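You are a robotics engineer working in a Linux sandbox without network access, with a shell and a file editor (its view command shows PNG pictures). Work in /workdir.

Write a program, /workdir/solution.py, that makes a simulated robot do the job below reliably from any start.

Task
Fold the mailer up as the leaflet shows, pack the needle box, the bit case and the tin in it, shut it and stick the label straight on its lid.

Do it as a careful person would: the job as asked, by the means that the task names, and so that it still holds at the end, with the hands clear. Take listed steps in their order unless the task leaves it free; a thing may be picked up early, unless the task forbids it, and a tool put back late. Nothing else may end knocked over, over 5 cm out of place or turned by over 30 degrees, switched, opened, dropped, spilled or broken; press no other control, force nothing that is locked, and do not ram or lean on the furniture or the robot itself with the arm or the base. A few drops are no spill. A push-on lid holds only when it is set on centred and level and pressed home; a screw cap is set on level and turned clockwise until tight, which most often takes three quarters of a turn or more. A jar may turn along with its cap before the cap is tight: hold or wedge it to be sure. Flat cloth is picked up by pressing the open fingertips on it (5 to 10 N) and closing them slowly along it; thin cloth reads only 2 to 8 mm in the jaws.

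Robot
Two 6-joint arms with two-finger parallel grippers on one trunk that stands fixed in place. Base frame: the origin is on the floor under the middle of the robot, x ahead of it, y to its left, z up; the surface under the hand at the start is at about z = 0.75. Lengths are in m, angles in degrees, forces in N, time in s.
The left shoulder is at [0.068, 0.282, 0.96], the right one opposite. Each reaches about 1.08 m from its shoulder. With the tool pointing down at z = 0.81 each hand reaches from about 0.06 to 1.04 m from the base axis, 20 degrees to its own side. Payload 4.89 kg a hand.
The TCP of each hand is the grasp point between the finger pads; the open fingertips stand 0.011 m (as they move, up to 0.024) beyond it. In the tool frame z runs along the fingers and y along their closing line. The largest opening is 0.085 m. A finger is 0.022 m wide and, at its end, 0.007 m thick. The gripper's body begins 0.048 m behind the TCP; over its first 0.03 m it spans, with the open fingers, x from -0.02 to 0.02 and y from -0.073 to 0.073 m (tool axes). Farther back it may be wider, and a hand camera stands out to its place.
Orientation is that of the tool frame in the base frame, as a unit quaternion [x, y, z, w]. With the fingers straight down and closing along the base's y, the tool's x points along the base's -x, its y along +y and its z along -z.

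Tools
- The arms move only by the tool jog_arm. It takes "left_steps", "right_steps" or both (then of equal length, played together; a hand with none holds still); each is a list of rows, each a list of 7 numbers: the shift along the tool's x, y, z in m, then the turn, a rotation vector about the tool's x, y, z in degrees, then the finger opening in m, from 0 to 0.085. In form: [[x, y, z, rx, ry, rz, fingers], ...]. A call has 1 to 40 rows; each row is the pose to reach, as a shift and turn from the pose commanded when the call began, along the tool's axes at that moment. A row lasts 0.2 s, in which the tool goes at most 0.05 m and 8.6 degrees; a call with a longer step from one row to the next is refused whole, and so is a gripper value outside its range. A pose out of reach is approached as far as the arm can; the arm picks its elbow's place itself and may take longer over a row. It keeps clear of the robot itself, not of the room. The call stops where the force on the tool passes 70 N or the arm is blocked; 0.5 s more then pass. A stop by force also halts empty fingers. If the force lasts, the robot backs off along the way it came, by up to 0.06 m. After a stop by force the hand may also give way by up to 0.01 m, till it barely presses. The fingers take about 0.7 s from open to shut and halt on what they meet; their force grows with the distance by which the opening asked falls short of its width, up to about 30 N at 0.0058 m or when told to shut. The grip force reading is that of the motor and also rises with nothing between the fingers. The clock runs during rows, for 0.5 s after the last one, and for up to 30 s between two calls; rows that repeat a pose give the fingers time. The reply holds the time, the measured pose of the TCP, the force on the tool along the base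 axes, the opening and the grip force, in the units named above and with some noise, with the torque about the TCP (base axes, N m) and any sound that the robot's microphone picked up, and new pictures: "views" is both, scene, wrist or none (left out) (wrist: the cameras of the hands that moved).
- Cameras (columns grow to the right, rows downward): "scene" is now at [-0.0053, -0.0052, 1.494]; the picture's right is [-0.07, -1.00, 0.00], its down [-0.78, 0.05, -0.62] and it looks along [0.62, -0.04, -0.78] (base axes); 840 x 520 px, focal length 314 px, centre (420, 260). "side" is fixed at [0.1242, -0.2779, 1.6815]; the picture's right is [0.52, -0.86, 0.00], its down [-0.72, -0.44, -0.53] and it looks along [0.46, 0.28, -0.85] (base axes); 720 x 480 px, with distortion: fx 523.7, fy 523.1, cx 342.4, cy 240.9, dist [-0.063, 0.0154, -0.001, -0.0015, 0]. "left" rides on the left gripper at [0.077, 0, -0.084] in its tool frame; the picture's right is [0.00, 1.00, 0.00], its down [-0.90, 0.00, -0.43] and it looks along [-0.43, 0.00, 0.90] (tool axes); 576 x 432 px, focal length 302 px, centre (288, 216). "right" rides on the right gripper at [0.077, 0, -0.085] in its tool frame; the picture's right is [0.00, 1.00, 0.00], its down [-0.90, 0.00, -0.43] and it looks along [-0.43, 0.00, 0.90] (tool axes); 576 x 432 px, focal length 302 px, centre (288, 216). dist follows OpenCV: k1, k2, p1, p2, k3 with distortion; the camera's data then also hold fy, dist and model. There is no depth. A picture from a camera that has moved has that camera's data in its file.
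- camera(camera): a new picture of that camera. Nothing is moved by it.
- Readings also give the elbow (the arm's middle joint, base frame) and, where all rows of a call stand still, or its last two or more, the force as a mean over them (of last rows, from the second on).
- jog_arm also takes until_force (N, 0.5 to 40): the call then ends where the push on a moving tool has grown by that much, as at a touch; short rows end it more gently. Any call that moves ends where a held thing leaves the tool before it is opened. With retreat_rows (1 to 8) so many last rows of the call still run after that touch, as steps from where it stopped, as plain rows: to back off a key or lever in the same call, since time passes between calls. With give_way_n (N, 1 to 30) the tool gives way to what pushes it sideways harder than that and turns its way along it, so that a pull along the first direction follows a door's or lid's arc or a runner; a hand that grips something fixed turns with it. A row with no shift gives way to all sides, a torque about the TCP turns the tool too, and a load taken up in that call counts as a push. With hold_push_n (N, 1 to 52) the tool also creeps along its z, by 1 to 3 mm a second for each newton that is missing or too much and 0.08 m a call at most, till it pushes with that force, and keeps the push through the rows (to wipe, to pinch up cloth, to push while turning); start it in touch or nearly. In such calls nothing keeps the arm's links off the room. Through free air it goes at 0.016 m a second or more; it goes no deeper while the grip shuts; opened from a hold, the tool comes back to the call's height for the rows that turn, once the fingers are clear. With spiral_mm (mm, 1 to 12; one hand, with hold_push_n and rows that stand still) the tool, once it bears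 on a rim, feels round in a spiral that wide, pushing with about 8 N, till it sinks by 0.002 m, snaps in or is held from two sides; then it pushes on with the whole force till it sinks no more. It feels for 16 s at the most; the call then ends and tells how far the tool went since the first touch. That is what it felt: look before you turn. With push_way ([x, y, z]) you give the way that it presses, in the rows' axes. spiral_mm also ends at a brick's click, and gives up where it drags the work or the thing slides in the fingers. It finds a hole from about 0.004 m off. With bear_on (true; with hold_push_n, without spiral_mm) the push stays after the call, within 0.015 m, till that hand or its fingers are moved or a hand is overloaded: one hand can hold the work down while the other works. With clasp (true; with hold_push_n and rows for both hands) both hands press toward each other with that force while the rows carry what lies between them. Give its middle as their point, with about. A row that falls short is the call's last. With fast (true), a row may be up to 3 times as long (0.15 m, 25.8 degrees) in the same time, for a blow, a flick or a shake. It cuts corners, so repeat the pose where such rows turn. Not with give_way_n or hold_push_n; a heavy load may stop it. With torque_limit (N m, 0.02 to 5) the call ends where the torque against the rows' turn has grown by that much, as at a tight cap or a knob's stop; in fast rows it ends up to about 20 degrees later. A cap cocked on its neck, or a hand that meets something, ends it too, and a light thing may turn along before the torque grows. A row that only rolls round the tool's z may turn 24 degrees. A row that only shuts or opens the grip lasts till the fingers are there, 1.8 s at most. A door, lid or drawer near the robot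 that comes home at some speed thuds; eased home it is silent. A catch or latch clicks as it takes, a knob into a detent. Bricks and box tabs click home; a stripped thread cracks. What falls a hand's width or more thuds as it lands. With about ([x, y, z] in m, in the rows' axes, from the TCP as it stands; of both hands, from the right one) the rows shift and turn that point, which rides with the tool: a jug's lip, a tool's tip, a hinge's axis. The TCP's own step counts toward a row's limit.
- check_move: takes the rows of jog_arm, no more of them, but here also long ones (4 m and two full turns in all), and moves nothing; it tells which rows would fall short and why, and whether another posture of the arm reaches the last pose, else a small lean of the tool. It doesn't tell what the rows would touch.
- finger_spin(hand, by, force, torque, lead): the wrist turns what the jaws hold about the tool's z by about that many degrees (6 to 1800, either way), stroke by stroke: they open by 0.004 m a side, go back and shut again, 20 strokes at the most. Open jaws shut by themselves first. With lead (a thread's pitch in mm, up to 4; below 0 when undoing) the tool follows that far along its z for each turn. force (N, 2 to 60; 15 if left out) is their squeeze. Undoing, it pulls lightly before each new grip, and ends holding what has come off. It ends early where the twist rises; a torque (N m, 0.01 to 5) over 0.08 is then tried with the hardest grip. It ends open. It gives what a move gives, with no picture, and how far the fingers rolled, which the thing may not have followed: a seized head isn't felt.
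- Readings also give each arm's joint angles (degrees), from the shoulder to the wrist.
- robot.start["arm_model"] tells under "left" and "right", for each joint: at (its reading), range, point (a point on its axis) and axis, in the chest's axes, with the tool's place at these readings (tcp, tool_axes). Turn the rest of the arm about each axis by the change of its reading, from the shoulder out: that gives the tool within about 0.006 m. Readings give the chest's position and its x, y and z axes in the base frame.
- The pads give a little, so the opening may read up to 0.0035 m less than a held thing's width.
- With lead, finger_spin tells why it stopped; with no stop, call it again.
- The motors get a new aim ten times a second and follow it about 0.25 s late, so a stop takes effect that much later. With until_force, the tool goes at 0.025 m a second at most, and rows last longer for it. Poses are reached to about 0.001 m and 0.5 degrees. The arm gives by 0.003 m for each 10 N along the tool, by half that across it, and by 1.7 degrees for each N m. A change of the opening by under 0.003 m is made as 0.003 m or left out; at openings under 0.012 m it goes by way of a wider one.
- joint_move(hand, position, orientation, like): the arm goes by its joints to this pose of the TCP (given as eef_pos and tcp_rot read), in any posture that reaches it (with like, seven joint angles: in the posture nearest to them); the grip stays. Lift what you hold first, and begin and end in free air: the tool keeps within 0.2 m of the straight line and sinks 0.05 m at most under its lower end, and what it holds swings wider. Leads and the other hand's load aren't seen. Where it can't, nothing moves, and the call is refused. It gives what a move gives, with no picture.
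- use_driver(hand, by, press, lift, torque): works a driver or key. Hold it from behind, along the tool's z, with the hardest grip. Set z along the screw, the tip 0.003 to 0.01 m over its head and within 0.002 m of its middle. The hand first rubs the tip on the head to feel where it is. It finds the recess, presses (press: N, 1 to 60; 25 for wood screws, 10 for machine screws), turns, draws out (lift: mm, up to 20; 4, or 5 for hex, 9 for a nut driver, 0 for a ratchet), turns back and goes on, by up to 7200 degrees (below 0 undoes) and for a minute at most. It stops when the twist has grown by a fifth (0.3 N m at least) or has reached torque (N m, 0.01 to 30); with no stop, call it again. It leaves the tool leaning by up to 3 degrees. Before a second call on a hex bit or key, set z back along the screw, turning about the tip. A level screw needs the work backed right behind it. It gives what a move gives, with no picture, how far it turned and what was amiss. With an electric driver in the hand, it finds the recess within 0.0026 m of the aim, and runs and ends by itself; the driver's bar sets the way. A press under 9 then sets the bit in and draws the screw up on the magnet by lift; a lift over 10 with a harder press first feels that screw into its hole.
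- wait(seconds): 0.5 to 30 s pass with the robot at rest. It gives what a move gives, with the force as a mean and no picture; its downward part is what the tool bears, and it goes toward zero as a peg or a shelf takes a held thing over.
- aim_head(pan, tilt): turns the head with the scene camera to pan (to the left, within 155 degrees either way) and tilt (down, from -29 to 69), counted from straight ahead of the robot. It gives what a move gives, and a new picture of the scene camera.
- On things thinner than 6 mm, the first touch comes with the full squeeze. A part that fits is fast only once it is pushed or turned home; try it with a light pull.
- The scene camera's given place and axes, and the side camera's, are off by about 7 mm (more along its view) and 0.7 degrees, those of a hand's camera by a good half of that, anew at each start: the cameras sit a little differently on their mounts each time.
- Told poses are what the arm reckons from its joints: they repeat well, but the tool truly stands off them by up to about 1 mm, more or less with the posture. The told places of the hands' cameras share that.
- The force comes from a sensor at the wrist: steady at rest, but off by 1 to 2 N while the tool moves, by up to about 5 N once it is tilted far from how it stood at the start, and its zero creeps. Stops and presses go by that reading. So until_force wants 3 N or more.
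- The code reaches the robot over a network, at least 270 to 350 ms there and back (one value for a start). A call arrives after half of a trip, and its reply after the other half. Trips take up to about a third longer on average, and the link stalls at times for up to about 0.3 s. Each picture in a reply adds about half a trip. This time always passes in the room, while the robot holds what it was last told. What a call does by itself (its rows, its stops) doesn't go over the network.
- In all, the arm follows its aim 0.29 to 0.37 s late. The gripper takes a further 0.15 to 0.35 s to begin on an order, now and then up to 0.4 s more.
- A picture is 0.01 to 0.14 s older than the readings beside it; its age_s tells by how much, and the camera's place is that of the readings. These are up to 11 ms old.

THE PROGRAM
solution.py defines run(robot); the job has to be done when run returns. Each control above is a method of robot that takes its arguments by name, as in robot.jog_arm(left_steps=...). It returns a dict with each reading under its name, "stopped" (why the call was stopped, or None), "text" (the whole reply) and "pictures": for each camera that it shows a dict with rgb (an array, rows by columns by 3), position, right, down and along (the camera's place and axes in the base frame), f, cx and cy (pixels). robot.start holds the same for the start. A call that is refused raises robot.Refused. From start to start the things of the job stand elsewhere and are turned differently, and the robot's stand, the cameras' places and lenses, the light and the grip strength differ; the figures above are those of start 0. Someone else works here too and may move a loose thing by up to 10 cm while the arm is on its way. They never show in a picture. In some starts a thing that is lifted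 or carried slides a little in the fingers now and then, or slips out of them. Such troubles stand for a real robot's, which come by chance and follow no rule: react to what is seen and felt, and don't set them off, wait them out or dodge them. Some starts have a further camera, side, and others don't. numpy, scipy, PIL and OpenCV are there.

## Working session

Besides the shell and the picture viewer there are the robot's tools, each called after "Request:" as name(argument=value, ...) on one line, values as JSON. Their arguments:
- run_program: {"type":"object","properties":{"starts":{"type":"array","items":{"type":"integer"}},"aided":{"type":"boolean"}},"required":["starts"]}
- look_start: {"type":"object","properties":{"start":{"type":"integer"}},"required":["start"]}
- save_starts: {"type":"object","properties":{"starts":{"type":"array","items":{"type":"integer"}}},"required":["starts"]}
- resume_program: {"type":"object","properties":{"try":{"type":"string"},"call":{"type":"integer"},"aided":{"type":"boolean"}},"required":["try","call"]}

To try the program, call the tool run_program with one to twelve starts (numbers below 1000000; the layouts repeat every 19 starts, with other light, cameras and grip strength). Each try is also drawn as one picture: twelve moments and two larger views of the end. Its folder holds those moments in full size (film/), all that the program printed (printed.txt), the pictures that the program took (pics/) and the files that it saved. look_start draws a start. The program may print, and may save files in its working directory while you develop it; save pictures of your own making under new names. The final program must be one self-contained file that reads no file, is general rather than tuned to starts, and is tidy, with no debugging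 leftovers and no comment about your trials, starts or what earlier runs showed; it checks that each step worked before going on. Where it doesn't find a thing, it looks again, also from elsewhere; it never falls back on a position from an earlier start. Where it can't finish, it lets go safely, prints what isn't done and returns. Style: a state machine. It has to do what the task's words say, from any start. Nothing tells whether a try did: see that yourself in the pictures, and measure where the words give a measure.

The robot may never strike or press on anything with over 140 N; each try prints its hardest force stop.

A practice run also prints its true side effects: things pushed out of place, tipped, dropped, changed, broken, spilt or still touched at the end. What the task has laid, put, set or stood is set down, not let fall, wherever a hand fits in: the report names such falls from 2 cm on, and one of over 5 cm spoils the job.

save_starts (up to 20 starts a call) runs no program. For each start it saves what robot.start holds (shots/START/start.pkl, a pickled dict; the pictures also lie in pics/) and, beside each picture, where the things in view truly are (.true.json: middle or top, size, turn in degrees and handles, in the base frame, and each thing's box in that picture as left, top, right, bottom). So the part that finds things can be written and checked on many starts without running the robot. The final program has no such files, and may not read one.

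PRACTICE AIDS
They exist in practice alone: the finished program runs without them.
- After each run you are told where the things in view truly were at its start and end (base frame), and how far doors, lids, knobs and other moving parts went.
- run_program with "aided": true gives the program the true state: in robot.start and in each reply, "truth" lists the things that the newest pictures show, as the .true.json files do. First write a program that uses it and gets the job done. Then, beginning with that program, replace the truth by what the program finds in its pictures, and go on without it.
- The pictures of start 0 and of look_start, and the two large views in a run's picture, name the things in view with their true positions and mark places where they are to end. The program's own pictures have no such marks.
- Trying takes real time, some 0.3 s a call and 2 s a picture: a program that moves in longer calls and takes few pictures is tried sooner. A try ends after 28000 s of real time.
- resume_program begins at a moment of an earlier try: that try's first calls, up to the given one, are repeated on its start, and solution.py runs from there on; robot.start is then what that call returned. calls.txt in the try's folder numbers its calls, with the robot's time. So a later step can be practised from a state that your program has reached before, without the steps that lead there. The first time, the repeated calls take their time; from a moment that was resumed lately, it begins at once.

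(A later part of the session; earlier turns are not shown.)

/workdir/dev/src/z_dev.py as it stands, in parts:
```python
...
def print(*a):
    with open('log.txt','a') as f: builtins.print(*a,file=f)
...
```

Request:
run_program(starts=[15,9,13,17,18,2], aided=true)

```text
start 15: the program ran to its end; ended at 203 s after 131 calls; force stops 0; side effects: none; picture: runs/029_start15/film.png
truly, at the start (base frame, m): mailer middle [0.632, -0.062, 0.752], turned -87.0 degrees; needle box middle [0.61, 0.32, 0.759], turned -118.0 degrees; mailer inside top [0.636, -0.061, 0.753], turned -87.0 degrees; bit case middle [0.772, 0.245, 0.758], turned 95.0 degrees; tin middle [0.741, 0.143, 0.758], turned 146.0 degrees; label middle [0.805, -0.351, 0.826], turned -92.0 degrees; mailer right inner wall middle [0.645, -0.268, 0.752], turned to -0.0 degrees (shut 90.0, open 0.0); mailer right wall top middle [0.643, -0.231, 0.752], turned to -0.0 degrees (shut 90.0, open 0.0); mailer right outer wall middle [0.641, -0.194, 0.752], turned to 0.0 degrees (shut 90.0, open 0.0); mailer right front ear middle [0.553, -0.185, 0.752], turned to 0.0 degrees (shut 90.0, open 0.0); mailer right back ear middle [0.726, -0.175, 0.752], turned to -0.0 degrees (shut 90.0, open 0.0); mailer left inner wall middle [0.62, 0.145, 0.752], turned to -0.0 degrees (shut 90.0, open 0.0); mailer front wall middle [0.545, -0.067, 0.752], turned to -0.0 degrees (shut 90.0, open 0.0); mailer left wall top middle [0.622, 0.108, 0.752], turned to -0.0 degrees (shut 90.0, open 0.0); mailer right lid wing middle [0.813, -0.163, 0.751], turned to 0.0 degrees (shut 90.0, open 0.0); mailer back wall middle [0.72, -0.056, 0.752], turned to 0.0 degrees (shut 90.0, open 0.0)
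truly, at the end (base frame, m): mailer middle [0.619, 0.066, 0.752], turned -89.0 degrees; needle box middle [0.604, 0.53, 0.759], turned -180.0 degrees; mailer inside top [0.623, 0.067, 0.753], turned -89.0 degrees; bit case middle [0.765, 0.531, 0.758], turned -180.0 degrees; tin middle [0.713, 0.62, 0.758], turned 146.0 degrees; label middle [0.805, -0.351, 0.826], turned -92.0 degrees; mailer left inner wall middle [0.615, 0.273, 0.752], turned to -0.0 degrees (shut 90.0, open 0.0); mailer right inner wall middle [0.623, -0.14, 0.752], turned to 0.0 degrees (shut 90.0, open 0.0); mailer left wall top middle [0.616, 0.236, 0.752], turned to 0.0 degrees (shut 90.0, open 0.0); mailer right wall top middle [0.622, -0.103, 0.752], turned to 0.0 degrees (shut 90.0, open 0.0); mailer left outer wall middle [0.617, 0.199, 0.752], turned to -0.0 degrees (shut 90.0, open 0.0); mailer right outer wall middle [0.622, -0.066, 0.752], turned to 0.0 degrees (shut 90.0, open 0.0); mailer left front ear middle [0.53, 0.184, 0.752], turned to 0.1 degrees (shut 90.0, open 0.0); mailer right front ear middle [0.535, -0.054, 0.752], turned to 0.0 degrees (shut 90.0, open 0.0); mailer left back ear middle [0.703, 0.187, 0.752], turned to 0.0 degrees (shut 90.0, open 0.0); mailer right back ear middle [0.708, -0.051, 0.752], turned to 0.0 degrees (shut 90.0, open 0.0)
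truly, parts that move: mailer right inner wall turns from 90 (shut) to 0 (open) degrees: -0 at the start, -0 to -0 on the way, 0 at the end; mailer right wall top turns from 90 (shut) to 0 (open) degrees: -0 at the start, -0 to -0 on the way, 0 at the end; mailer right outer wall turns from 90 (shut) to 0 (open) degrees: 0 at the start, 0 to 0 on the way, 0 at the end; mailer right front ear turns from 90 (shut) to 0 (open) degrees: 0 at the start, 0 to 0.1 on the way, 0 at the end; mailer right back ear turns from 90 (shut) to 0 (open) degrees: -0 at the start, -0 to -0 on the way, 0 at the end; mailer left inner wall turns from 90 (shut) to 0 (open) degrees: -0 at the start, -0 to -0 on the way, -0 at the end; mailer front wall turns from 90 (shut) to 0 (open) degrees: -0 at the start, -0 to -0 on the way, 0 at the end; mailer left wall top turns from 90 (shut) to 0 (open) degrees: -0 at the start, -0 to -0 on the way, 0 at the end
left undone: square

start 9: the program ran to its end; ended at 313 s after 189 calls; force stops 0; side effects: none; picture: runs/029_start9/film.png
truly, at the start (base frame, m): mailer middle [0.548, 0.004, 0.752], turned -56.0 degrees; needle box middle [0.679, 0.324, 0.759], turned 52.0 degrees; mailer inside top [0.552, 0.006, 0.753], turned -56.0 degrees; bit case middle [0.548, 0.419, 0.758], turned -170.0 degrees; tin middle [0.516, 0.309, 0.758], turned -60.0 degrees; label middle [0.559, -0.369, 0.826], turned -59.0 degrees; mailer right inner wall middle [0.663, -0.168, 0.752], turned to -0.0 degrees (shut 90.0, open 0.0); label feeder middle [0.612, -0.338, 0.787], turned -59.0 degrees; mailer right wall top middle [0.643, -0.137, 0.752], turned to -0.0 degrees (shut 90.0, open 0.0); mailer right outer wall middle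 [0.622, -0.106, 0.752], turned to 0.0 degrees (shut 90.0, open 0.0); mailer right front ear middle [0.543, -0.143, 0.752], turned to 0.0 degrees (shut 90.0, open 0.0); mailer right back ear middle [0.686, -0.047, 0.752], turned to -0.0 degrees (shut 90.0, open 0.0); mailer right lid wing middle [0.756, 0.008, 0.751], turned to 0.0 degrees (shut 90.0, open 0.0); mailer front wall middle [0.475, -0.045, 0.752], turned to -0.0 degrees (shut 90.0, open 0.0); mailer back wall middle [0.622, 0.053, 0.752], turned to 0.0 degrees (shut 90.0, open 0.0); mailer left lid wing middle [0.631, 0.194, 0.751], turned to 0.0 degrees (shut 90.0, open 0.0)
truly, at the end (base frame, m): mailer middle [0.537, 0.106, 0.752], turned -93.0 degrees; needle box middle [0.679, 0.53, 0.759], turned 0.0 degrees; mailer inside top [0.541, 0.106, 0.753], turned -93.0 degrees; bit case middle [0.54, 0.529, 0.758], turned -180.0 degrees; tin middle [0.487, 0.619, 0.758], turned -60.0 degrees; label middle [0.559, -0.369, 0.826], turned -59.0 degrees; mailer left front ear middle [0.482, 0.227, 0.784], turned to -12.5 degrees (shut 90.0, open 0.0); mailer right front ear middle [0.479, -0.01, 0.784], turned to 5.7 degrees (shut 90.0, open 0.0); mailer left inner wall middle [0.546, 0.312, 0.752], turned to 0.3 degrees (shut 90.0, open 0.0); mailer right inner wall middle [0.528, -0.101, 0.752], turned to 0.2 degrees (shut 90.0, open 0.0); mailer left wall top middle [0.545, 0.276, 0.752], turned to 0.5 degrees (shut 90.0, open 0.0); mailer right wall top middle [0.53, -0.064, 0.752], turned to 0.4 degrees (shut 90.0, open 0.0); mailer left outer wall middle [0.543, 0.238, 0.752], turned to 0.0 degrees (shut 90.0, open 0.0); mailer right outer wall middle [0.531, -0.027, 0.752], turned to 0.0 degrees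 (shut 90.0, open 0.0); mailer right back ear middle [0.619, -0.017, 0.752], turned to 1.3 degrees (shut 90.0, open 0.0); mailer left back ear middle [0.629, 0.221, 0.752], turned to 0.0 degrees (shut 90.0, open 0.0)
truly, parts that move: mailer right inner wall turns from 90 (shut) to 0 (open) degrees: -0 at the start, -0 to 0.2 on the way, 0.2 at the end; mailer right wall top turns from 90 (shut) to 0 (open) degrees: -0 at the start, -0 to 0.4 on the way, 0.4 at the end; mailer right outer wall turns from 90 (shut) to 0 (open) degrees: 0 at the start, 0 to 3.6 on the way, 0 at the end; mailer right front ear turns from 90 (shut) to 0 (open) degrees: 0 at the start, -34.8 to 100 on the way, 5.7 at the end; mailer right back ear turns from 90 (shut) to 0 (open) degrees: -0 at the start, -0 to 3.3 on the way, 1.3 at the end; mailer right lid wing turns from 90 (shut) to 0 (open) degrees: 0 at the start, 0 to 1.4 on the way, 1.4 at the end; mailer front wall turns from 90 (shut) to 0 (open) degrees: -0 at the start, -0 to 147.7 on the way, 87.7 at the end; mailer back wall turns from 90 (shut) to 0 (open) degrees: 0 at the start, -0.2 to 0.5 on the way, 0 at the end
left undone: front wall

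start 13: the program ran to its end; ended at 222 s after 132 calls; force stops 1, the hardest at 70 N; side effects: none; picture: runs/029_start13/film.png
truly, at the start (base frame, m): mailer middle [0.49, -0.159, 0.752], turned -126.0 degrees; needle box middle [0.393, 0.087, 0.759], turned 7.0 degrees; mailer inside top [0.493, -0.162, 0.753], turned -126.0 degrees; bit case middle [0.557, 0.31, 0.758], turned -174.0 degrees; tin middle [0.641, 0.129, 0.758], turned 26.0 degrees; label middle [0.438, -0.462, 0.826], turned -98.0 degrees; mailer left inner wall middle [0.612, 0.007, 0.752], turned to -0.0 degrees (shut 90.0, open 0.0); mailer left front ear middle [0.491, -0.012, 0.752], turned to 0.0 degrees (shut 90.0, open 0.0); mailer left wall top middle [0.591, -0.022, 0.752], turned to -0.0 degrees (shut 90.0, open 0.0); label feeder middle [0.498, -0.47, 0.787], turned -98.0 degrees; mailer left outer wall middle [0.568, -0.052, 0.752], turned to 0.0 degrees (shut 90.0, open 0.0); mailer right lid wing middle [0.564, -0.353, 0.751], turned to 0.0 degrees (shut 90.0, open 0.0); mailer right back ear middle [0.489, -0.306, 0.752], turned to -0.0 degrees (shut 90.0, open 0.0); mailer tuck flap middle [0.697, -0.312, 0.751], turned to 0.0 degrees (shut 90.0, open 0.0); mailer lid middle [0.631, -0.263, 0.751], turned to 0.0 degrees (shut 90.0, open 0.0); mailer left back ear middle [0.63, -0.115, 0.752], turned to -0.0 degrees (shut 90.0, open 0.0)
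truly, at the end (base frame, m): mailer middle [0.475, 0.083, 0.752], turned -89.0 degrees; needle box middle [0.439, 0.53, 0.759], turned 0.0 degrees; mailer inside top [0.479, 0.083, 0.753], turned -89.0 degrees; bit case middle [0.561, 0.53, 0.758], turned 180.0 degrees; tin middle [0.688, 0.53, 0.758], turned 26.0 degrees; label middle [0.438, -0.462, 0.826], turned -98.0 degrees; mailer right inner wall middle [0.48, -0.123, 0.752], turned to -0.0 degrees (shut 90.0, open 0.0); mailer left inner wall middle [0.47, 0.29, 0.752], turned to 0.0 degrees (shut 90.0, open 0.0); mailer right wall top middle [0.48, -0.087, 0.752], turned to 0.5 degrees (shut 90.0, open 0.0); mailer left wall top middle [0.471, 0.253, 0.752], turned to 0.0 degrees (shut 90.0, open 0.0); mailer left outer wall middle [0.472, 0.216, 0.752], turned to 0.0 degrees (shut 90.0, open 0.0); mailer right outer wall middle [0.479, -0.049, 0.752], turned to 0.0 degrees (shut 90.0, open 0.0); mailer left front ear middle [0.386, 0.2, 0.752], turned to 0.2 degrees (shut 90.0, open 0.0); mailer right front ear middle [0.392, -0.038, 0.752], turned to -0.0 degrees (shut 90.0, open 0.0); mailer left back ear middle [0.559, 0.204, 0.752], turned to 0.3 degrees (shut 90.0, open 0.0); mailer right back ear middle [0.565, -0.034, 0.752], turned to 0.1 degrees (shut 90.0, open 0.0)
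truly, parts that move: mailer left inner wall turns from 90 (shut) to 0 (open) degrees: -0 at the start, -0 to -0 on the way, 0 at the end; mailer left front ear turns from 90 (shut) to 0 (open) degrees: 0 at the start, 0 to 0.2 on the way, 0.2 at the end; mailer left wall top turns from 90 (shut) to 0 (open) degrees: -0 at the start, -0.1 to -0 on the way, 0 at the end; mailer left outer wall turns from 90 (shut) to 0 (open) degrees: 0 at the start, 0 to 0 on the way, 0 at the end; mailer right lid wing turns from 90 (shut) to 0 (open) degrees: 0 at the start, 0 to 0.1 on the way, 0.1 at the end; mailer right back ear turns from 90 (shut) to 0 (open) degrees: -0 at the start, -0 to 0.3 on the way, 0.1 at the end; mailer tuck flap turns from 90 (shut) to 0 (open) degrees: 0 at the start, 0 to 0 on the way, 0 at the end; mailer lid turns from 90 (shut) to 0 (open) degrees: 0 at the start, 0 to 0 on the way, -0 at the end
left undone: square

start 17: the program ran to its end; ended at 290 s after 162 calls; force stops 0; side effects: none; picture: runs/029_start17/film.png
truly, at the start (base frame, m): mailer middle [0.494, 0.116, 0.752], turned -78.0 degrees; needle box middle [0.751, 0.43, 0.759], turned -173.0 degrees; mailer inside top [0.498, 0.117, 0.753], turned -78.0 degrees; bit case middle [0.56, 0.533, 0.758], turned -155.0 degrees; tin middle [0.462, 0.463, 0.758], turned -170.0 degrees; label middle [0.594, -0.172, 0.826], turned -122.0 degrees; mailer right wall top middle [0.53, -0.05, 0.752], turned to -0.0 degrees (shut 90.0, open 0.0); mailer right outer wall middle [0.522, -0.014, 0.752], turned to 0.0 degrees (shut 90.0, open 0.0); mailer right inner wall middle [0.537, -0.086, 0.752], turned to -0.0 degrees (shut 90.0, open 0.0); mailer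 right back ear middle [0.604, 0.018, 0.752], turned to -0.0 degrees (shut 90.0, open 0.0); mailer right front ear middle [0.434, -0.018, 0.752], turned to 0.0 degrees (shut 90.0, open 0.0); label feeder middle [0.646, -0.204, 0.787], turned -122.0 degrees; mailer right lid wing middle [0.688, 0.043, 0.751], turned to 0.0 degrees (shut 90.0, open 0.0); mailer back wall middle [0.581, 0.134, 0.752], turned to 0.0 degrees (shut 90.0, open 0.0); mailer left inner wall middle [0.451, 0.318, 0.752], turned to -0.0 degrees (shut 90.0, open 0.0); mailer front wall middle [0.409, 0.098, 0.752], turned to -0.0 degrees (shut 90.0, open 0.0)
truly, at the end (base frame, m): mailer middle [0.503, 0.169, 0.752], turned -88.0 degrees; needle box middle [0.744, 0.584, 0.759], turned -180.0 degrees; mailer inside top [0.507, 0.169, 0.753], turned -88.0 degrees; bit case middle [0.475, 0.584, 0.758], turned -180.0 degrees; tin middle [0.592, 0.583, 0.758], turned -170.0 degrees; label middle [0.594, -0.172, 0.826], turned -122.0 degrees; mailer right inner wall middle [0.511, -0.037, 0.752], turned to -0.0 degrees (shut 90.0, open 0.0); mailer left inner wall middle [0.495, 0.375, 0.752], turned to -0.0 degrees (shut 90.0, open 0.0); mailer right wall top middle [0.51, -0.001, 0.752], turned to 0.0 degrees (shut 90.0, open 0.0); mailer left wall top middle [0.496, 0.339, 0.752], turned to 0.0 degrees (shut 90.0, open 0.0); mailer right front ear middle [0.421, 0.059, 0.772], turned to 59.9 degrees (shut 90.0, open 0.0); mailer right outer wall middle [0.509, 0.037, 0.752], turned to -0.0 degrees (shut 90.0, open 0.0); mailer left outer wall middle [0.498, 0.301, 0.752], turned to 0.0 degrees (shut 90.0, open 0.0); mailer left front ear middle [0.412, 0.284, 0.752], turned to 0.1 degrees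 (shut 90.0, open 0.0); mailer right back ear middle [0.594, 0.054, 0.752], turned to 0.0 degrees (shut 90.0, open 0.0); mailer left back ear middle [0.585, 0.291, 0.752], turned to 0.0 degrees (shut 90.0, open 0.0)
truly, parts that move: mailer right wall top turns from 90 (shut) to 0 (open) degrees: -0 at the start, -0 to -0 on the way, 0 at the end; mailer right outer wall turns from 90 (shut) to 0 (open) degrees: 0 at the start, 0 to 0 on the way, -0 at the end; mailer right inner wall turns from 90 (shut) to 0 (open) degrees: -0 at the start, -0 to -0 on the way, -0 at the end; mailer right back ear turns from 90 (shut) to 0 (open) degrees: -0 at the start, -0 to -0 on the way, 0 at the end; mailer right front ear turns from 90 (shut) to 0 (open) degrees: 0 at the start, 0 to 104.3 on the way, 59.9 at the end; mailer right lid wing turns from 90 (shut) to 0 (open) degrees: 0 at the start, 0 to 0 on the way, 0 at the end; mailer back wall turns from 90 (shut) to 0 (open) degrees: 0 at the start, -0.1 to 0 on the way, -0 at the end; mailer left inner wall turns from 90 (shut) to 0 (open) degrees: -0 at the start, -0 to -0 on the way, -0 at the end
left undone: front wall

start 18: the program ran to its end; ended at 359 s after 202 calls; force stops 0; side effects: none; picture: runs/029_start18/film.png
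truly, at the start (base frame, m): mailer middle [0.627, -0.001, 0.752], turned -72.0 degrees; needle box middle [0.577, 0.328, 0.759], turned -3.0 degrees; mailer inside top [0.631, 0.0, 0.753], turned -72.0 degrees; bit case middle [0.691, 0.206, 0.758], turned -102.0 degrees; tin middle [0.806, 0.316, 0.758], turned 1.0 degrees; label middle [0.501, -0.318, 0.826], turned -118.0 degrees; label feeder middle [0.555, -0.347, 0.787], turned -118.0 degrees; mailer right front ear middle [0.582, -0.141, 0.752], turned to 0.0 degrees (shut 90.0, open 0.0); mailer left inner wall middle [0.563, 0.195, 0.752], turned to -0.0 degrees (shut 90.0, open 0.0); mailer right outer wall middle [0.668, -0.127, 0.752], turned to 0.0 degrees (shut 90.0, open 0.0); mailer right wall top middle [0.68, -0.163, 0.752], turned to -0.0 degrees (shut 90.0, open 0.0); mailer front wall middle [0.544, -0.028, 0.752], turned to -0.0 degrees (shut 90.0, open 0.0); mailer right inner wall middle [0.691, -0.197, 0.752], turned to -0.0 degrees (shut 90.0, open 0.0); mailer left wall top middle [0.575, 0.16, 0.752], turned to -0.0 degrees (shut 90.0, open 0.0); mailer left outer wall middle [0.586, 0.125, 0.752], turned to 0.0 degrees (shut 90.0, open 0.0); mailer right back ear middle [0.746, -0.087, 0.752], turned to -0.0 degrees (shut 90.0, open 0.0)
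truly, at the end (base frame, m): mailer middle [0.58, 0.117, 0.752], turned -96.0 degrees; needle box middle [0.574, 0.53, 0.759], turned 0.0 degrees; mailer inside top [0.584, 0.117, 0.753], turned -96.0 degrees; bit case middle [0.706, 0.53, 0.758], turned -180.0 degrees; tin middle [0.794, 0.634, 0.758], turned 1.0 degrees; label middle [0.501, -0.318, 0.826], turned -118.0 degrees; mailer left front ear middle [0.533, 0.242, 0.784], turned to -11.2 degrees (shut 90.0, open 0.0); mailer right front ear middle [0.514, 0.005, 0.784], turned to 5.9 degrees (shut 90.0, open 0.0); mailer left inner wall middle [0.603, 0.323, 0.752], turned to -0.0 degrees (shut 90.0, open 0.0); mailer right inner wall middle [0.557, -0.088, 0.752], turned to 0.0 degrees (shut 90.0, open 0.0); mailer left wall top middle [0.599, 0.286, 0.752], turned to -0.1 degrees (shut 90.0, open 0.0); mailer right wall top middle [0.561, -0.051, 0.752], turned to 0.5 degrees (shut 90.0, open 0.0); mailer left outer wall middle [0.595, 0.249, 0.752], turned to 0.1 degrees (shut 90.0, open 0.0); mailer right outer wall middle [0.565, -0.014, 0.752], turned to 0.0 degrees (shut 90.0, open 0.0); mailer left back ear middle [0.679, 0.226, 0.752], turned to 0.1 degrees (shut 90.0, open 0.0); mailer right back ear middle [0.653, -0.01, 0.752], turned to 1.2 degrees (shut 90.0, open 0.0)
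truly, parts that move: mailer right front ear turns from 90 (shut) to 0 (open) degrees: 0 at the start, -34.5 to 104.9 on the way, 5.9 at the end; mailer left inner wall turns from 90 (shut) to 0 (open) degrees: -0 at the start, -0 to 0.2 on the way, -0 at the end; mailer right outer wall turns from 90 (shut) to 0 (open) degrees: 0 at the start, 0 to 3.5 on the way, 0 at the end; mailer right wall top turns from 90 (shut) to 0 (open) degrees: -0 at the start, -0.1 to 0.5 on the way, 0.5 at the end; mailer front wall turns from 90 (shut) to 0 (open) degrees: -0 at the start, -0.1 to 147.3 on the way, 87.3 at the end; mailer right inner wall turns from 90 (shut) to 0 (open) degrees: -0 at the start, -0 to -0 on the way, 0 at the end; mailer left wall top turns from 90 (shut) to 0 (open) degrees: -0 at the start, -0.1 to -0 on the way, -0.1 at the end; mailer left outer wall turns from 90 (shut) to 0 (open) degrees: 0 at the start, 0 to 0.1 on the way, 0.1 at the end
left undone: front wall

start 2: the program ran to its end; ended at 534 s after 286 calls; force stops 1, the hardest at 72 N; side effects: none; picture: runs/029_start2/film.png
truly, at the start (base frame, m): mailer middle [0.743, 0.028, 0.752], turned -99.0 degrees; needle box middle [0.906, 0.268, 0.759], turned 163.0 degrees; mailer inside top [0.747, 0.028, 0.753], turned -99.0 degrees; bit case middle [0.766, 0.399, 0.758], turned 46.0 degrees; tin middle [0.659, 0.423, 0.758], turned 56.0 degrees; label middle [0.767, -0.277, 0.826], turned -59.0 degrees; mailer left inner wall middle [0.774, 0.232, 0.752], turned to -0.0 degrees (shut 90.0, open 0.0); mailer right front ear middle [0.639, -0.076, 0.752], turned to 0.0 degrees (shut 90.0, open 0.0); mailer left wall top middle [0.768, 0.196,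 0.752], turned to -0.0 degrees (shut 90.0, open 0.0); mailer left front ear middle [0.675, 0.159, 0.752], turned to 0.0 degrees (shut 90.0, open 0.0); mailer left outer wall middle [0.763, 0.159, 0.752], turned to 0.0 degrees (shut 90.0, open 0.0); mailer front wall middle [0.656, 0.041, 0.752], turned to -0.0 degrees (shut 90.0, open 0.0); mailer right outer wall middle [0.723, -0.103, 0.752], turned to 0.0 degrees (shut 90.0, open 0.0); mailer right wall top middle [0.717, -0.14, 0.752], turned to -0.0 degrees (shut 90.0, open 0.0); mailer right inner wall middle [0.711, -0.176, 0.752], turned to -0.0 degrees (shut 90.0, open 0.0); mailer left back ear middle [0.846, 0.133, 0.752], turned to -0.0 degrees (shut 90.0, open 0.0)
truly, at the end (base frame, m): mailer middle [0.667, 0.11, 0.782], turned -96.0 degrees; needle box middle [0.795, 0.531, 0.759], turned 180.0 degrees; mailer inside top [0.671, 0.11, 0.781], turned -96.0 degrees; bit case middle [0.695, 0.53, 0.758], turned 0.0 degrees; tin middle [0.613, 0.591, 0.758], turned 56.0 degrees; label middle [0.767, -0.277, 0.826], turned -59.0 degrees; mailer left inner wall middle [0.689, 0.316, 0.78], turned to 0.4 degrees (shut 90.0, open 0.0); mailer right inner wall middle [0.646, -0.095, 0.785], turned to 0.1 degrees (shut 90.0, open 0.0); mailer right front ear middle [0.646, 0.018, 0.832], turned to 89.9 degrees (shut 90.0, open 0.0); mailer left front ear middle [0.665, 0.207, 0.829], turned to 88.8 degrees (shut 90.0, open 0.0); mailer right wall top middle [0.65, -0.059, 0.784], turned to 0.3 degrees (shut 90.0, open 0.0); mailer left wall top middle [0.685, 0.279, 0.78], turned to 0.5 degrees (shut 90.0, open 0.0); mailer right outer wall middle [0.654, -0.021, 0.784], turned to -0.0 degrees (shut 90.0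, open 0.0); mailer left outer wall middle [0.681, 0.242, 0.78], turned to 0.9 degrees (shut 90.0, open 0.0); mailer left back ear middle [0.755, 0.198, 0.776], turned to 86.6 degrees (shut 90.0, open 0.0); mailer front wall middle [0.634, 0.115, 0.841], turned to 81.0 degrees (shut 90.0, open 0.0)
truly, parts that move: mailer left inner wall turns from 90 (shut) to 0 (open) degrees: -0 at the start, -0 to 0.8 on the way, 0.4 at the end; mailer right front ear turns from 90 (shut) to 0 (open) degrees: 0 at the start, -34.6 to 164.9 on the way, 89.9 at the end; mailer left wall top turns from 90 (shut) to 0 (open) degrees: -0 at the start, -0.1 to 1 on the way, 0.5 at the end; mailer left front ear turns from 90 (shut) to 0 (open) degrees: 0 at the start, -27 to 166.7 on the way, 88.8 at the end; mailer left outer wall turns from 90 (shut) to 0 (open) degrees: 0 at the start, 0 to 3.3 on the way, 0.9 at the end; mailer front wall turns from 90 (shut) to 0 (open) degrees: -0 at the start, -0 to 147.7 on the way, 81 at the end; mailer right outer wall turns from 90 (shut) to 0 (open) degrees: 0 at the start, 0 to 3.7 on the way, -0 at the end; mailer right wall top turns from 90 (shut) to 0 (open) degrees: -0 at the start, -0 to 0.4 on the way, 0.3 at the end
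left undone: right ears
```

```bash
cd /workdir; for s in 15 13; do echo "#### $s"; cut -c1-150 runs/029_start$s/log.txt | grep -v 'saw\|set '; done
```

```text
#### 15
[0|0] STATE survey
[18|12] calibrated 0.98 err -0.1 0.0 0.0
[18|12] STATE clear
[23|14] sight 0.99 err -0.4 0.0 0.0
[44|27] STATE clear
[47|29] sight 0.99 err -0.4 0.1 0.0
[70|42] STATE clear
[72|44] sight 0.99 err -0.4 -0.0 0.0
[98|57] STATE clear
[101|59] sight 0.99 err -0.4 0.1 0.0
[101|59] STATE square
[103|61] sight 0.98 err -0.4 0.0 0.0
[106|65] sight 0.98 err 0.6 0.2 0.1
[110|67] sight 0.98 err 0.1 0.1 -0.5
[119|69] slid r[154,-69,2] F[0,0,0] g0 M[151,21,1]
[124|75] sight 0.99 err 1.5 -1.2 -0.3
Could not slide the blank to a free place: the blank did not follow
[124|75] trouble l[-378,-61,190] F[0,0,-1] g0 M[-2,1,0]
[128|77] STATE square
[131|79] sight 0.99 err 0.5 -0.1 -0.2
[134|83] sight 0.97 err 0.7 -0.3 -0.2
[138|85] sight 0.97 err 0.1 -0.1 -0.4
[144|87] slid r[154,-70,2] F[2,0,3] g0 M[121,19,1]
[149|93] sight 0.99 err 1.3 -1.0 -0.4
Could not slide the blank to a free place: the blank did not follow
[149|93] trouble l[-349,-55,190] F[-1,0,-1] g0
[154|95] STATE square
[156|97] sight 0.99 err 0.5 -0.1 0.1
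[161|101] sight 0.98 err 0.7 -0.1 0.1
[165|103] sight 0.97 err 0.1 0.2 -0.3
[171|105] slid r[155,-70,2] F[6,-5,19] g0 M[74,12,1]
[175|111] sight 0.99 err 1.2 -0.8 -0.6
Could not slide the blank to a free place: the blank did not follow
[175|111] trouble l[-301,-51,190] F[-1,0,-1] g0
[179|113] STATE square
[182|115] sight 0.99 err -0.1 -0.1 -0.2
[186|119] sight 0.97 err 0.8 -0.1 -0.2
[189|121] sight 0.97 err -0.1 0.2 -0.5
[195|123] slid r[154,-70,2] F[3,-1,7] g0 M[53,11,1]
[199|129] sight 0.99 err 0.8 -0.3 -0.5
Could not slide the blank to a free place: the blank did not follow
[199|129] trouble l[-280,-50,189] F[-1,1,-1] g0
END square
#### 13
[0|0] STATE survey
[17|12] calibrated 0.99 err 0.7 -0.0 -0.3
[17|12] STATE clear
[23|14] sight 0.98 err 0.7 0.4 -0.6
[51|31] STATE clear
[53|33] sight 0.98 err 0.8 0.4 -0.5
[75|47] STATE clear
[78|49] sight 0.98 err 0.7 0.4 -0.6
[101|62] STATE clear
[104|64] sight 0.98 err 0.8 0.4 -0.6
[104|64] STATE square
[105|66] sight 0.98 err 0.7 0.4 -0.5
[110|70] sight 0.98 err 1.1 -0.2 -0.5
[114|72] sight 0.97 err 0.5 0.3 -0.5
Could not slide the blank to a free place: stopped in row 18 (right hand): the force on the tool passed its limit at 70 N (the readings are from after
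[121|74] trouble l[-221,-210,1] F[0,0,0] g0 M[-25,-4,2] STOP:stopped in row 18 (right hand): the force on the tool passed its limit
[129|78] STATE square
[133|80] sight 0.98 err 0.6 0.0 0.2
[137|84] sight 0.99 err 1.2 -0.1 0.2
[141|86] sight 0.96 err 0.6 0.4 0.2
[152|88] slid r[154,70,2] F[4,-2,7] g0 M[187,60,-34]
[156|94] sight 0.87 err 0.4 -0.2 -0.2
Could not slide the blank to a free place: the blank did not follow
[156|94] trouble l[-284,-318,190] F[1,0,0] g0
[161|96] STATE square
[164|98] sight 0.99 err -0.1 0.9 0.1
[168|102] sight 0.99 err 0.6 -0.1 0.1
[172|104] sight 0.98 err 0.1 0.6 -0.3
[181|106] slid r[154,68,2] F[4,-1,7] g0 M[116,75,-30]
[186|112] sight 0.99 err 0.9 -0.4 0.1
Could not slide the blank to a free place: the blank did not follow
[186|112] trouble l[-233,-278,190] F[1,1,1] g0
[191|114] STATE square
[195|116] sight 0.98 err -0.3 0.4 -0.6
[200|120] sight 0.99 err 0.5 -0.2 -0.6
[204|122] sight 0.97 err 0.1 0.7 0.0
[214|124] slid r[154,-70,2] F[0,-1,6] g0 M[36,12,1]
[218|130] sight 0.99 err 0.6 -0.5 -0.2
Could not slide the blank to a free place: the blank did not follow
[218|130] trouble l[-264,-48,190] F[1,0,0] g0
END square
```

```bash
cd /workdir && for s in 9 17; do echo "#### $s"; cut -c1-150 runs/029_start$s/log.txt | sed -n '/STATE square/,$p' | head -42; done; echo "#### 2";  cut -c1-170 runs/029_start2/log.txt | sed -n '/STATE square/,$p'
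```

```text
#### 9
[96|62] STATE square
[98|64] sight 0.97 err 0.2 0.4 -0.4
[101|68] sight 0.98 err 0.3 0.0 -0.5
[105|70] sight 0.96 err -0.1 0.2 -0.1
[113|72] slid r[153,-73,3] F[2,1,4] g0 M[88,14,27]
[118|78] sight 0.98 err 0.0 -0.3 -0.4
Could not slide the blank to a free place: the blank did not follow
[118|78] trouble l[-306,88,190] F[0,0,1] g0
[122|80] STATE square
[125|82] sight 0.98 err 0.3 -0.0 -0.2
[129|86] sight 0.97 err 0.2 -0.3 -0.2
[133|88] sight 0.97 err -0.2 0.2 -0.4
[140|90] slid r[154,-70,2] F[3,-3,7] g0 M[50,4,15]
[144|96] sight 0.99 err -0.2 -0.2 -0.3
Could not slide the blank to a free place: the blank did not follow
[144|96] trouble l[-279,25,190] F[-1,0,0] g0
[148|98] STATE square
[151|100] sight 1.00 err -0.5 0.2 -0.3
[155|104] sight 0.97 err 0.0 0.2 -0.3
[159|106] sight 1.00 err -0.6 0.4 -0.3
[164|108] slid r[155,-70,3] F[3,0,6] g0 M[31,2,10]
[169|114] sight 0.99 err 0.1 -0.3 -0.6
Could not slide the blank to a free place: the blank did not follow
[169|114] trouble l[-262,-3,190] F[0,1,0] g0
[172|116] STATE square
[176|118] sight 0.99 err -0.3 0.0 -0.6
[180|122] sight 0.97 err 0.0 -0.1 -0.7
[184|124] sight 0.99 err -0.2 0.4 -0.2
[189|126] slid r[155,-69,3] F[4,1,8] g0 M[12,0,5]
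[193|132] sight 0.99 err -0.4 -0.1 0.2
[193|132] STATE front wall
[193|135] sight 0.99 err -0.4 -0.2 0.2
[204|139] sight 0.99 err -0.8 -0.5 -0.1
[219|143] pried -0.4 r[94,-80,45] F[-1,-5,22] g0 RFE=100
[224|146] to seize r[139,-108,51] F[-1,-2,2] g36 RFE=52
[252|155] wall over r[109,-34,24] F[-1,-2,7] g3 M[-2,3,0] RFE=-35 ROW=4 RBE=3 FW=148 LFE=-27 STOP:stopped in row 1 (left hand): the held thing left th
[264|163] sight 0.98 err -0.1 -0.1 0.0 LFE=-12 RFE=6 ROW=0 RBE=1
[264|163] sight 0.98 err -0.0 -0.3 0.1
[264|163] gauge ('wall', -1) 120
Could not raise the front wall: the wall does not stand
[264|163] trouble l[-222,-73,190] F[0,0,0] g23
[268|165] STATE front wall
#### 17
[95|59] STATE square
[97|61] sight 1.00 err 0.6 -0.9 -0.0
[102|65] sight 0.98 err 0.8 -1.0 -0.1
[106|67] sight 1.00 err 0.6 -1.0 -0.1
[111|69] slid r[155,-67,1] F[2,0,3] g0 M[2,-7,3]
[116|75] sight 1.00 err 0.9 -0.8 0.3
[116|75] STATE front wall
[116|78] sight 1.00 err 0.9 -0.8 0.3
[126|82] sight 1.00 err 0.3 -1.0 -0.0
[143|87] pried -0.4 r[95,-81,45] F[0,-5,21] g0 RFE=97
[148|90] to seize r[139,-108,50] F[-1,-2,-1] g36 RFE=51
Could not raise the front wall: stopped in row 2 (right hand): the force on the tool changed by as much as was asked; the commanded pose now lies on t
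[152|92] trouble l[-10,-83,6] F[1,-5,39] g25
[162|97] STATE front wall
[162|100] sight 0.97 err 0.9 -0.8 0.2 STOP:stopped in row 1 (left hand): the held thing left the tool; the comman
[172|105] sight 1.00 err 0.4 -1.1 -0.0
[187|109] pried -0.3 r[97,-80,36] F[1,1,-1] g0 RFE=104
[192|112] to seize r[140,-108,51] F[-1,-1,-1] g36 RFE=57
Could not raise the front wall: stopped in row 2 (right hand): the force on the tool changed by as much as was asked; the commanded pose now lies on t
[196|114] trouble l[-11,-81,6] F[0,-8,40] g26
[205|119] STATE front wall
[205|122] sight 0.96 err 0.7 -0.9 0.2 STOP:stopped in row 1 (left hand): the held thing left the tool; the comman
[214|126] sight 0.97 err 0.2 -1.1 -0.0
[230|131] pried -0.4 r[98,-81,36] F[1,1,0] g0 RFE=103
[235|134] to seize r[140,-108,51] F[-1,-1,-1] g36 RFE=59
Could not raise the front wall: stopped in row 2 (right hand): the force on the tool changed by as much as was asked; the commanded pose now lies on t
[238|136] trouble l[-10,-82,6] F[1,-8,39] g26
[248|141] STATE front wall
[248|144] sight 0.97 err 0.8 -0.8 0.2 STOP:stopped in row 1 (left hand): the held thing left the tool; the comman
[257|148] sight 1.00 err 0.3 -0.9 -0.1
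[272|152] pried -0.2 r[97,-80,35] F[1,0,-1] g0 RFE=104
[277|155] to seize r[139,-108,51] F[-1,-2,-1] g36 RFE=60
Could not raise the front wall: stopped in row 2 (right hand): the force on the tool changed by as much as was asked; the commanded pose now lies on t
[280|157] trouble l[-9,-82,6] F[1,-8,40] g26
END front wall
#### 2
[96|60] STATE square
[98|62] sight 0.99 err 0.1 -0.7 0.1
[102|66] sight 0.99 err 0.2 -0.9 0.1
[106|68] sight 0.98 err 0.1 -0.6 -0.2
[114|70] slid r[154,-69,3] F[1,-1,0] g0 M[59,50,3]
[118|76] sight 0.99 err 0.3 -0.6 -0.3
Could not slide the blank to a free place: the blank did not follow
[118|76] trouble l[-288,-81,190] F[1,2,0] g0
[122|78] STATE square
[125|80] sight 0.99 err -0.1 -0.0 -0.0
[129|84] sight 0.98 err 0.0 -0.6 -0.1
[133|86] sight 0.97 err -0.2 -0.3 -0.3
[139|88] slid r[154,-68,3] F[1,2,6] g0 M[29,21,5]
[143|94] sight 0.99 err 0.1 -0.6 -0.0
Could not slide the blank to a free place: the blank did not follow
[143|94] trouble l[-260,-41,190] F[2,1,0] g0
[147|96] STATE square
[150|98] sight 0.98 err -0.3 -0.4 0.0
[155|102] sight 0.98 err -0.0 -0.6 -0.0
[160|104] sight 0.97 err -0.2 -0.5 -0.2
[165|106] slid r[155,-69,2] F[3,1,5] g0 M[16,9,3]
[170|112] sight 1.00 err 0.4 -0.7 -0.0
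[170|112] STATE front wall
[170|115] sight 1.00 err 0.5 -0.7 -0.1
[181|120] sight 1.00 err 0.0 -0.6 -0.2
[198|124] pried -0.4 r[95,-81,45] F[0,-4,20] g0 RFE=98
[202|127] to seize r[139,-108,51] F[1,0,-1] g36 RFE=52
[231|136] wall over r[110,-35,24] F[-1,-1,3] g3 M[-1,2,0] RFE=-35 ROW=4 RBE=3 FW=148 LFE=-27 STOP:stopped in row 1 (left hand): the held thing left the tool; the comman
[243|144] sight 0.99 err -0.0 -0.9 -0.6 LFE=-12 RFE=5 ROW=0 RBE=1
[243|144] sight 0.98 err 0.1 -1.0 -0.5
[243|144] gauge ('wall', -1) 108
[243|144] STATE back wall
[243|147] sight 0.98 err 0.1 -1.0 -0.5
[255|152] sight 0.97 err 0.5 -1.1 0.1 FW=88
[271|156] pried -0.8 l[-96,81,45] F[0,-4,18] g0 LBE=97
[279|159] to seize l[-139,108,50] F[0,3,-2] g36 LBE=51
[308|168] wall over l[-110,37,23] F[2,4,4] g3 M[0,-4,-1] LBE=-34 LOW=3 BW=148 STOP:stopped in row 1 (right hand): the held thing left the tool; the comma
[320|176] sight 0.92 err -0.0 -0.6 -0.1 RBE=-13 LBE=6
[320|176] sight 0.90 err -0.0 -0.6 -0.1
[320|176] gauge ('wall', 1) 88
[320|176] STATE left ears
[320|179] sight 0.90 err -0.1 -0.6 -0.1
[330|183] sight 0.95 err 0.1 -0.7 -0.3 BW=87
[346|187] ear over l[-64,-36,19] F[-1,4,0] g0 M[0,4,-1] LFE=167 FW=76 LOW=0 BW=78
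[364|194] ear over l[-62,35,18] F[0,2,1] g0 M[0,5,-1] LBE=150 LFE=98 BW=74 LLW=4
[372|199] to seize l[-95,-44,91] F[0,0,1] g26 M[0,4,-1] LBE=87
[388|208] to seize l[-95,23,90] F[0,0,1] g26 M[0,4,-1] FW=88 LFE=89
[406|218] STATE right ears
[406|221] sight 0.97 err 0.2 -0.5 -0.7 STOP:stopped in row 1 (right hand): the held thing left the tool; the comma
[417|226] sight 0.99 err 0.1 -1.4 -0.5 BW=87
[433|230] ear over r[63,-35,18] F[0,-1,0] g0 M[-1,3,1] RFE=165 FW=77 BW=76
Could not fold the right ears in: stopped in row 5 (right hand): the force on the tool passed its limit at 72 N (the readings are from after the stop); the commanded pose
[441|234] trouble l[-45,-1,2] F[-1,-3,9] g19 M[-4,5,3] RBE=-7 BW=53 STOP:stopped in row 5 (right hand): the force on the tool passed its limit 
[448|238] STATE right ears
[448|241] sight 0.89 err 0.1 -1.3 -0.3 RFE=96
[457|245] sight 0.99 err -0.4 -1.0 -0.3
[474|250] ear over r[64,-34,19] F[1,0,0] g0 RFE=160
[491|256] ear over r[63,36,19] F[1,0,-1] g0 M[0,2,1] RFE=96 RBE=-3 BW=29
[498|260] to seize r[95,-43,90] F[0,0,0] g26 M[0,2,0]
[512|268] to seize r[95,23,89] F[1,0,0] g26 M[0,3,0] FW=88 RFE=90
Could not fold the right ears in: the panel is not between the jaws
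[519|272] trouble l[-42,-3,2] F[-2,-5,40] g20 M[0,3,0]
[526|276] STATE right ears
[526|279] sight 0.50 err -0.6 54.1 0.6 FW=81
Could not fold the right ears in: the mailer is not in sight
[526|279] trouble l[-224,-46,190] F[1,1,0] g19 M[1,1,3]
[530|281] STATE right ears
[530|284] sight 0.50 err -0.3 54.0 0.6
Could not fold the right ears in: the mailer is not in sight
[530|284] trouble l[-225,-45,190] F[1,1,0] g19 M[1,1,3]
END right ears
```

```bash
cd /workdir && ls runs/029_start2/pics | grep png | tail -28 | tr '\n' ' '; python3 - <<'E'
from PIL import Image
d='/workdir/runs/029_start2/pics/'
import glob
fs=[glob.glob(d+f'{n}_scene.png') for n in (187,194,225,231,235,257)]
fs=[glob.glob(d+f'{n}_scene.png')[0] for n in range(186,262) if glob.glob(d+f'{n}_scene.png')]
print([f[-13:-10] for f in fs])
E
grep -h 'ear\|hold' runs/018_start15/log.txt runs/011_start15/log.txt | cut -c1-130 | head -40
```

```text
217_scene.png 222_scene.png 231_scene.png 241_scene.png 242_left.png 243_right.png 247_scene.png 248_right.png 253_scene.png 257_scene.png 261_scene.png 262_left.png 263_right.png 266_scene.png 267_right.png 273_scene.png 279_scene.png 283_scene.png 291_scene.png 295_scene.png 299_scene.png 300_left.png 301_right.png 302_scene.png 304_scene.png 305_left.png 306_right.png 307_scene.png ['191', '196', '199', '204', '210', '217', '222', '231', '241', '247', '253', '257', '261']
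[217] ear 45 l[-128,-39,19] F[-1,-2,-2] g0 LFE=40 FW=91 BW=86 LBE=-0 RBE=-12
[221] ear 100 l[-95,-18,19] F[-1,0,-2] g0 LFE=96
[224] ear 140 l[-76,-23,19] F[-2,1,-1] g0 LFE=134 FW=86
[227] ear 168 l[-64,-35,19] F[-2,1,-1] g0 LFE=160 FW=77
[235] ear done l[-167,-29,104] F[-1,0,-2] g0 LFE=93
[243] ear 45 l[-128,38,19] F[-1,1,-2] g0 LBE=45 BW=88
[246] ear 100 l[-95,18,20] F[-2,0,-2] g0 LBE=96
[249] ear 140 l[-75,23,20] F[-2,0,-2] g0 LBE=132 BW=84
[252] ear 168 l[-63,34,19] F[-2,-1,-1] g0 M[0, 2]y0t0 LBE=157 BW=78
[262] ear done l[-167,29,105] F[0,0,-2] g0 M[0, 2]y0t0 LBE=91
[283] ear 45 r[129,-40,20] F[1,-1,1] g0 RFE=42 FW=87
[287] ear 100 r[95,-19,20] F[1,1,1] g0 RFE=95
[290] ear 140 r[76,-24,20] F[2,2,0] g0 RFE=132 FW=84
[292] ear 168 r[63,-35,20] F[1,3,0] g0 RFE=159 FW=78
[301] ear done r[167,-30,104] F[1,1,1] g0 RFE=93
[309] ear 45 r[125,38,16] F[1,2,1] g0 M[0, 2]y1t0 RBE=48 BW=92
[312] ear 100 r[91,17,16] F[2,0,2] g0 M[0, 2]y1t0 RBE=102
[315] ear 140 r[71,22,16] F[2,0,2] g0 M[0, 2]y1t0 RBE=135 BW=85
[318] ear 168 r[59,34,15] F[2,-2,2] g0 M[0, 2]y1t0 RBE=158 BW=80
[327] ear done r[161,27,102] F[0,0,0] g0 M[0, 2]y1t0 RBE=92
```

```bash
cd /workdir && python3 - <<'E'
from PIL import Image,ImageDraw
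d='/workdir/runs/029_start2/pics/'
ims=[]
for n in (191,196,204,231,241,247,257,266):
    try: im=Image.open(d+f'{n}_scene.png').convert('RGB').crop((320,130,520,330)).resize((440,440),Image.LANCZOS)
    except Exception as e: print(e); continue
    ImageDraw.Draw(im).text((3,3),str(n),fill='yellow'); ims.append(im)
o=Image.new('RGB',(440*4,880))
for i,im in enumerate(ims): o.paste(im,(440*(i%4),440*(i//4)))
o.save('/tmp/m.png')
E
sed -n '176,236p' runs/029_start2/calls.txt | tr '\n' ';'; ls runs/029_start2/pics | grep png | tr '\n' ' ' | tail -c 900
```

```text
176 321.1 s camera;177 322.0 s camera;178 322.5 s camera;179 323.1 s camera;180 325.5 s jog_arm;181 329.6 s jog_arm;182 329.9 s camera;183 330.5 s camera;184 332.8 s jog_arm;185 335.0 s jog_arm;186 341.7 s jog_arm;187 345.6 s wait;188 345.9 s camera;189 348.6 s jog_arm;190 350.2 s jog_arm;191 352.9 s jog_arm;192 354.0 s jog_arm;193 360.0 s jog_arm;194 363.8 s wait;195 364.2 s camera;196 366.9 s jog_arm;197 368.4 s jog_arm;198 370.7 s jog_arm;199 371.9 s jog_arm;200 372.2 s camera;201 374.8 s jog_arm;202 377.7 s jog_arm;203 378.9 s jog_arm;204 382.2 s jog_arm;205 383.7 s jog_arm;206 384.8 s jog_arm;207 386.4 s jog_arm;208 387.6 s jog_arm;209 388.0 s camera;210 390.6 s jog_arm;211 393.9 s jog_arm;212 395.1 s jog_arm;213 398.0 s jog_arm;214 399.5 s jog_arm;215 400.6 s jog_arm;216 401.9 s jog_arm;217 403.1 s jog_arm;218 406.5 s jog_arm;219 406.8 s camera;220 407.4 s camera;221 407.9 s camera;222 411.5 s jog_arm;223 412.6 s jog_arm;224 416.6 s jog_arm;225 417.0 s camera;226 417.6 s camera;227 419.9 s jog_arm;228 422.8 s jog_arm;229 428.8 s jog_arm;230 432.6 s wait;231 433.0 s camera;232 436.5 s jog_arm;233 438.9 s jog_arm;234 441.1 s jog_arm;235 441.4 s camera;236 444.8 s jog_arm;ng 114_scene.png 116_scene.png 117_left.png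 118_right.png 120_scene.png 123_scene.png 126_scene.png 127_left.png 128_right.png 129_scene.png 130_left.png 131_right.png 136_scene.png 137_right.png 143_scene.png 146_scene.png 157_scene.png 162_scene.png 163_left.png 164_right.png 165_scene.png 166_left.png 167_right.png 171_scene.png 172_left.png 178_scene.png 181_scene.png 191_scene.png 196_scene.png 197_left.png 198_right.png 199_scene.png 200_left.png 201_right.png 204_scene.png 205_left.png 210_scene.png 217_scene.png 222_scene.png 231_scene.png 241_scene.png 242_left.png 243_right.png 247_scene.png 248_right.png 253_scene.png 257_scene.png 261_scene.png 262_left.png 263_right.png 266_scene.png 267_right.png 273_scene.png 279_scene.png 283_scene.png 291_scene.png 295_scene.png 299_scene.png 300_left.png 301_right.png 302_scene.png 304_scene.png 305_left.png 306_right.png 307_scene.png 
```

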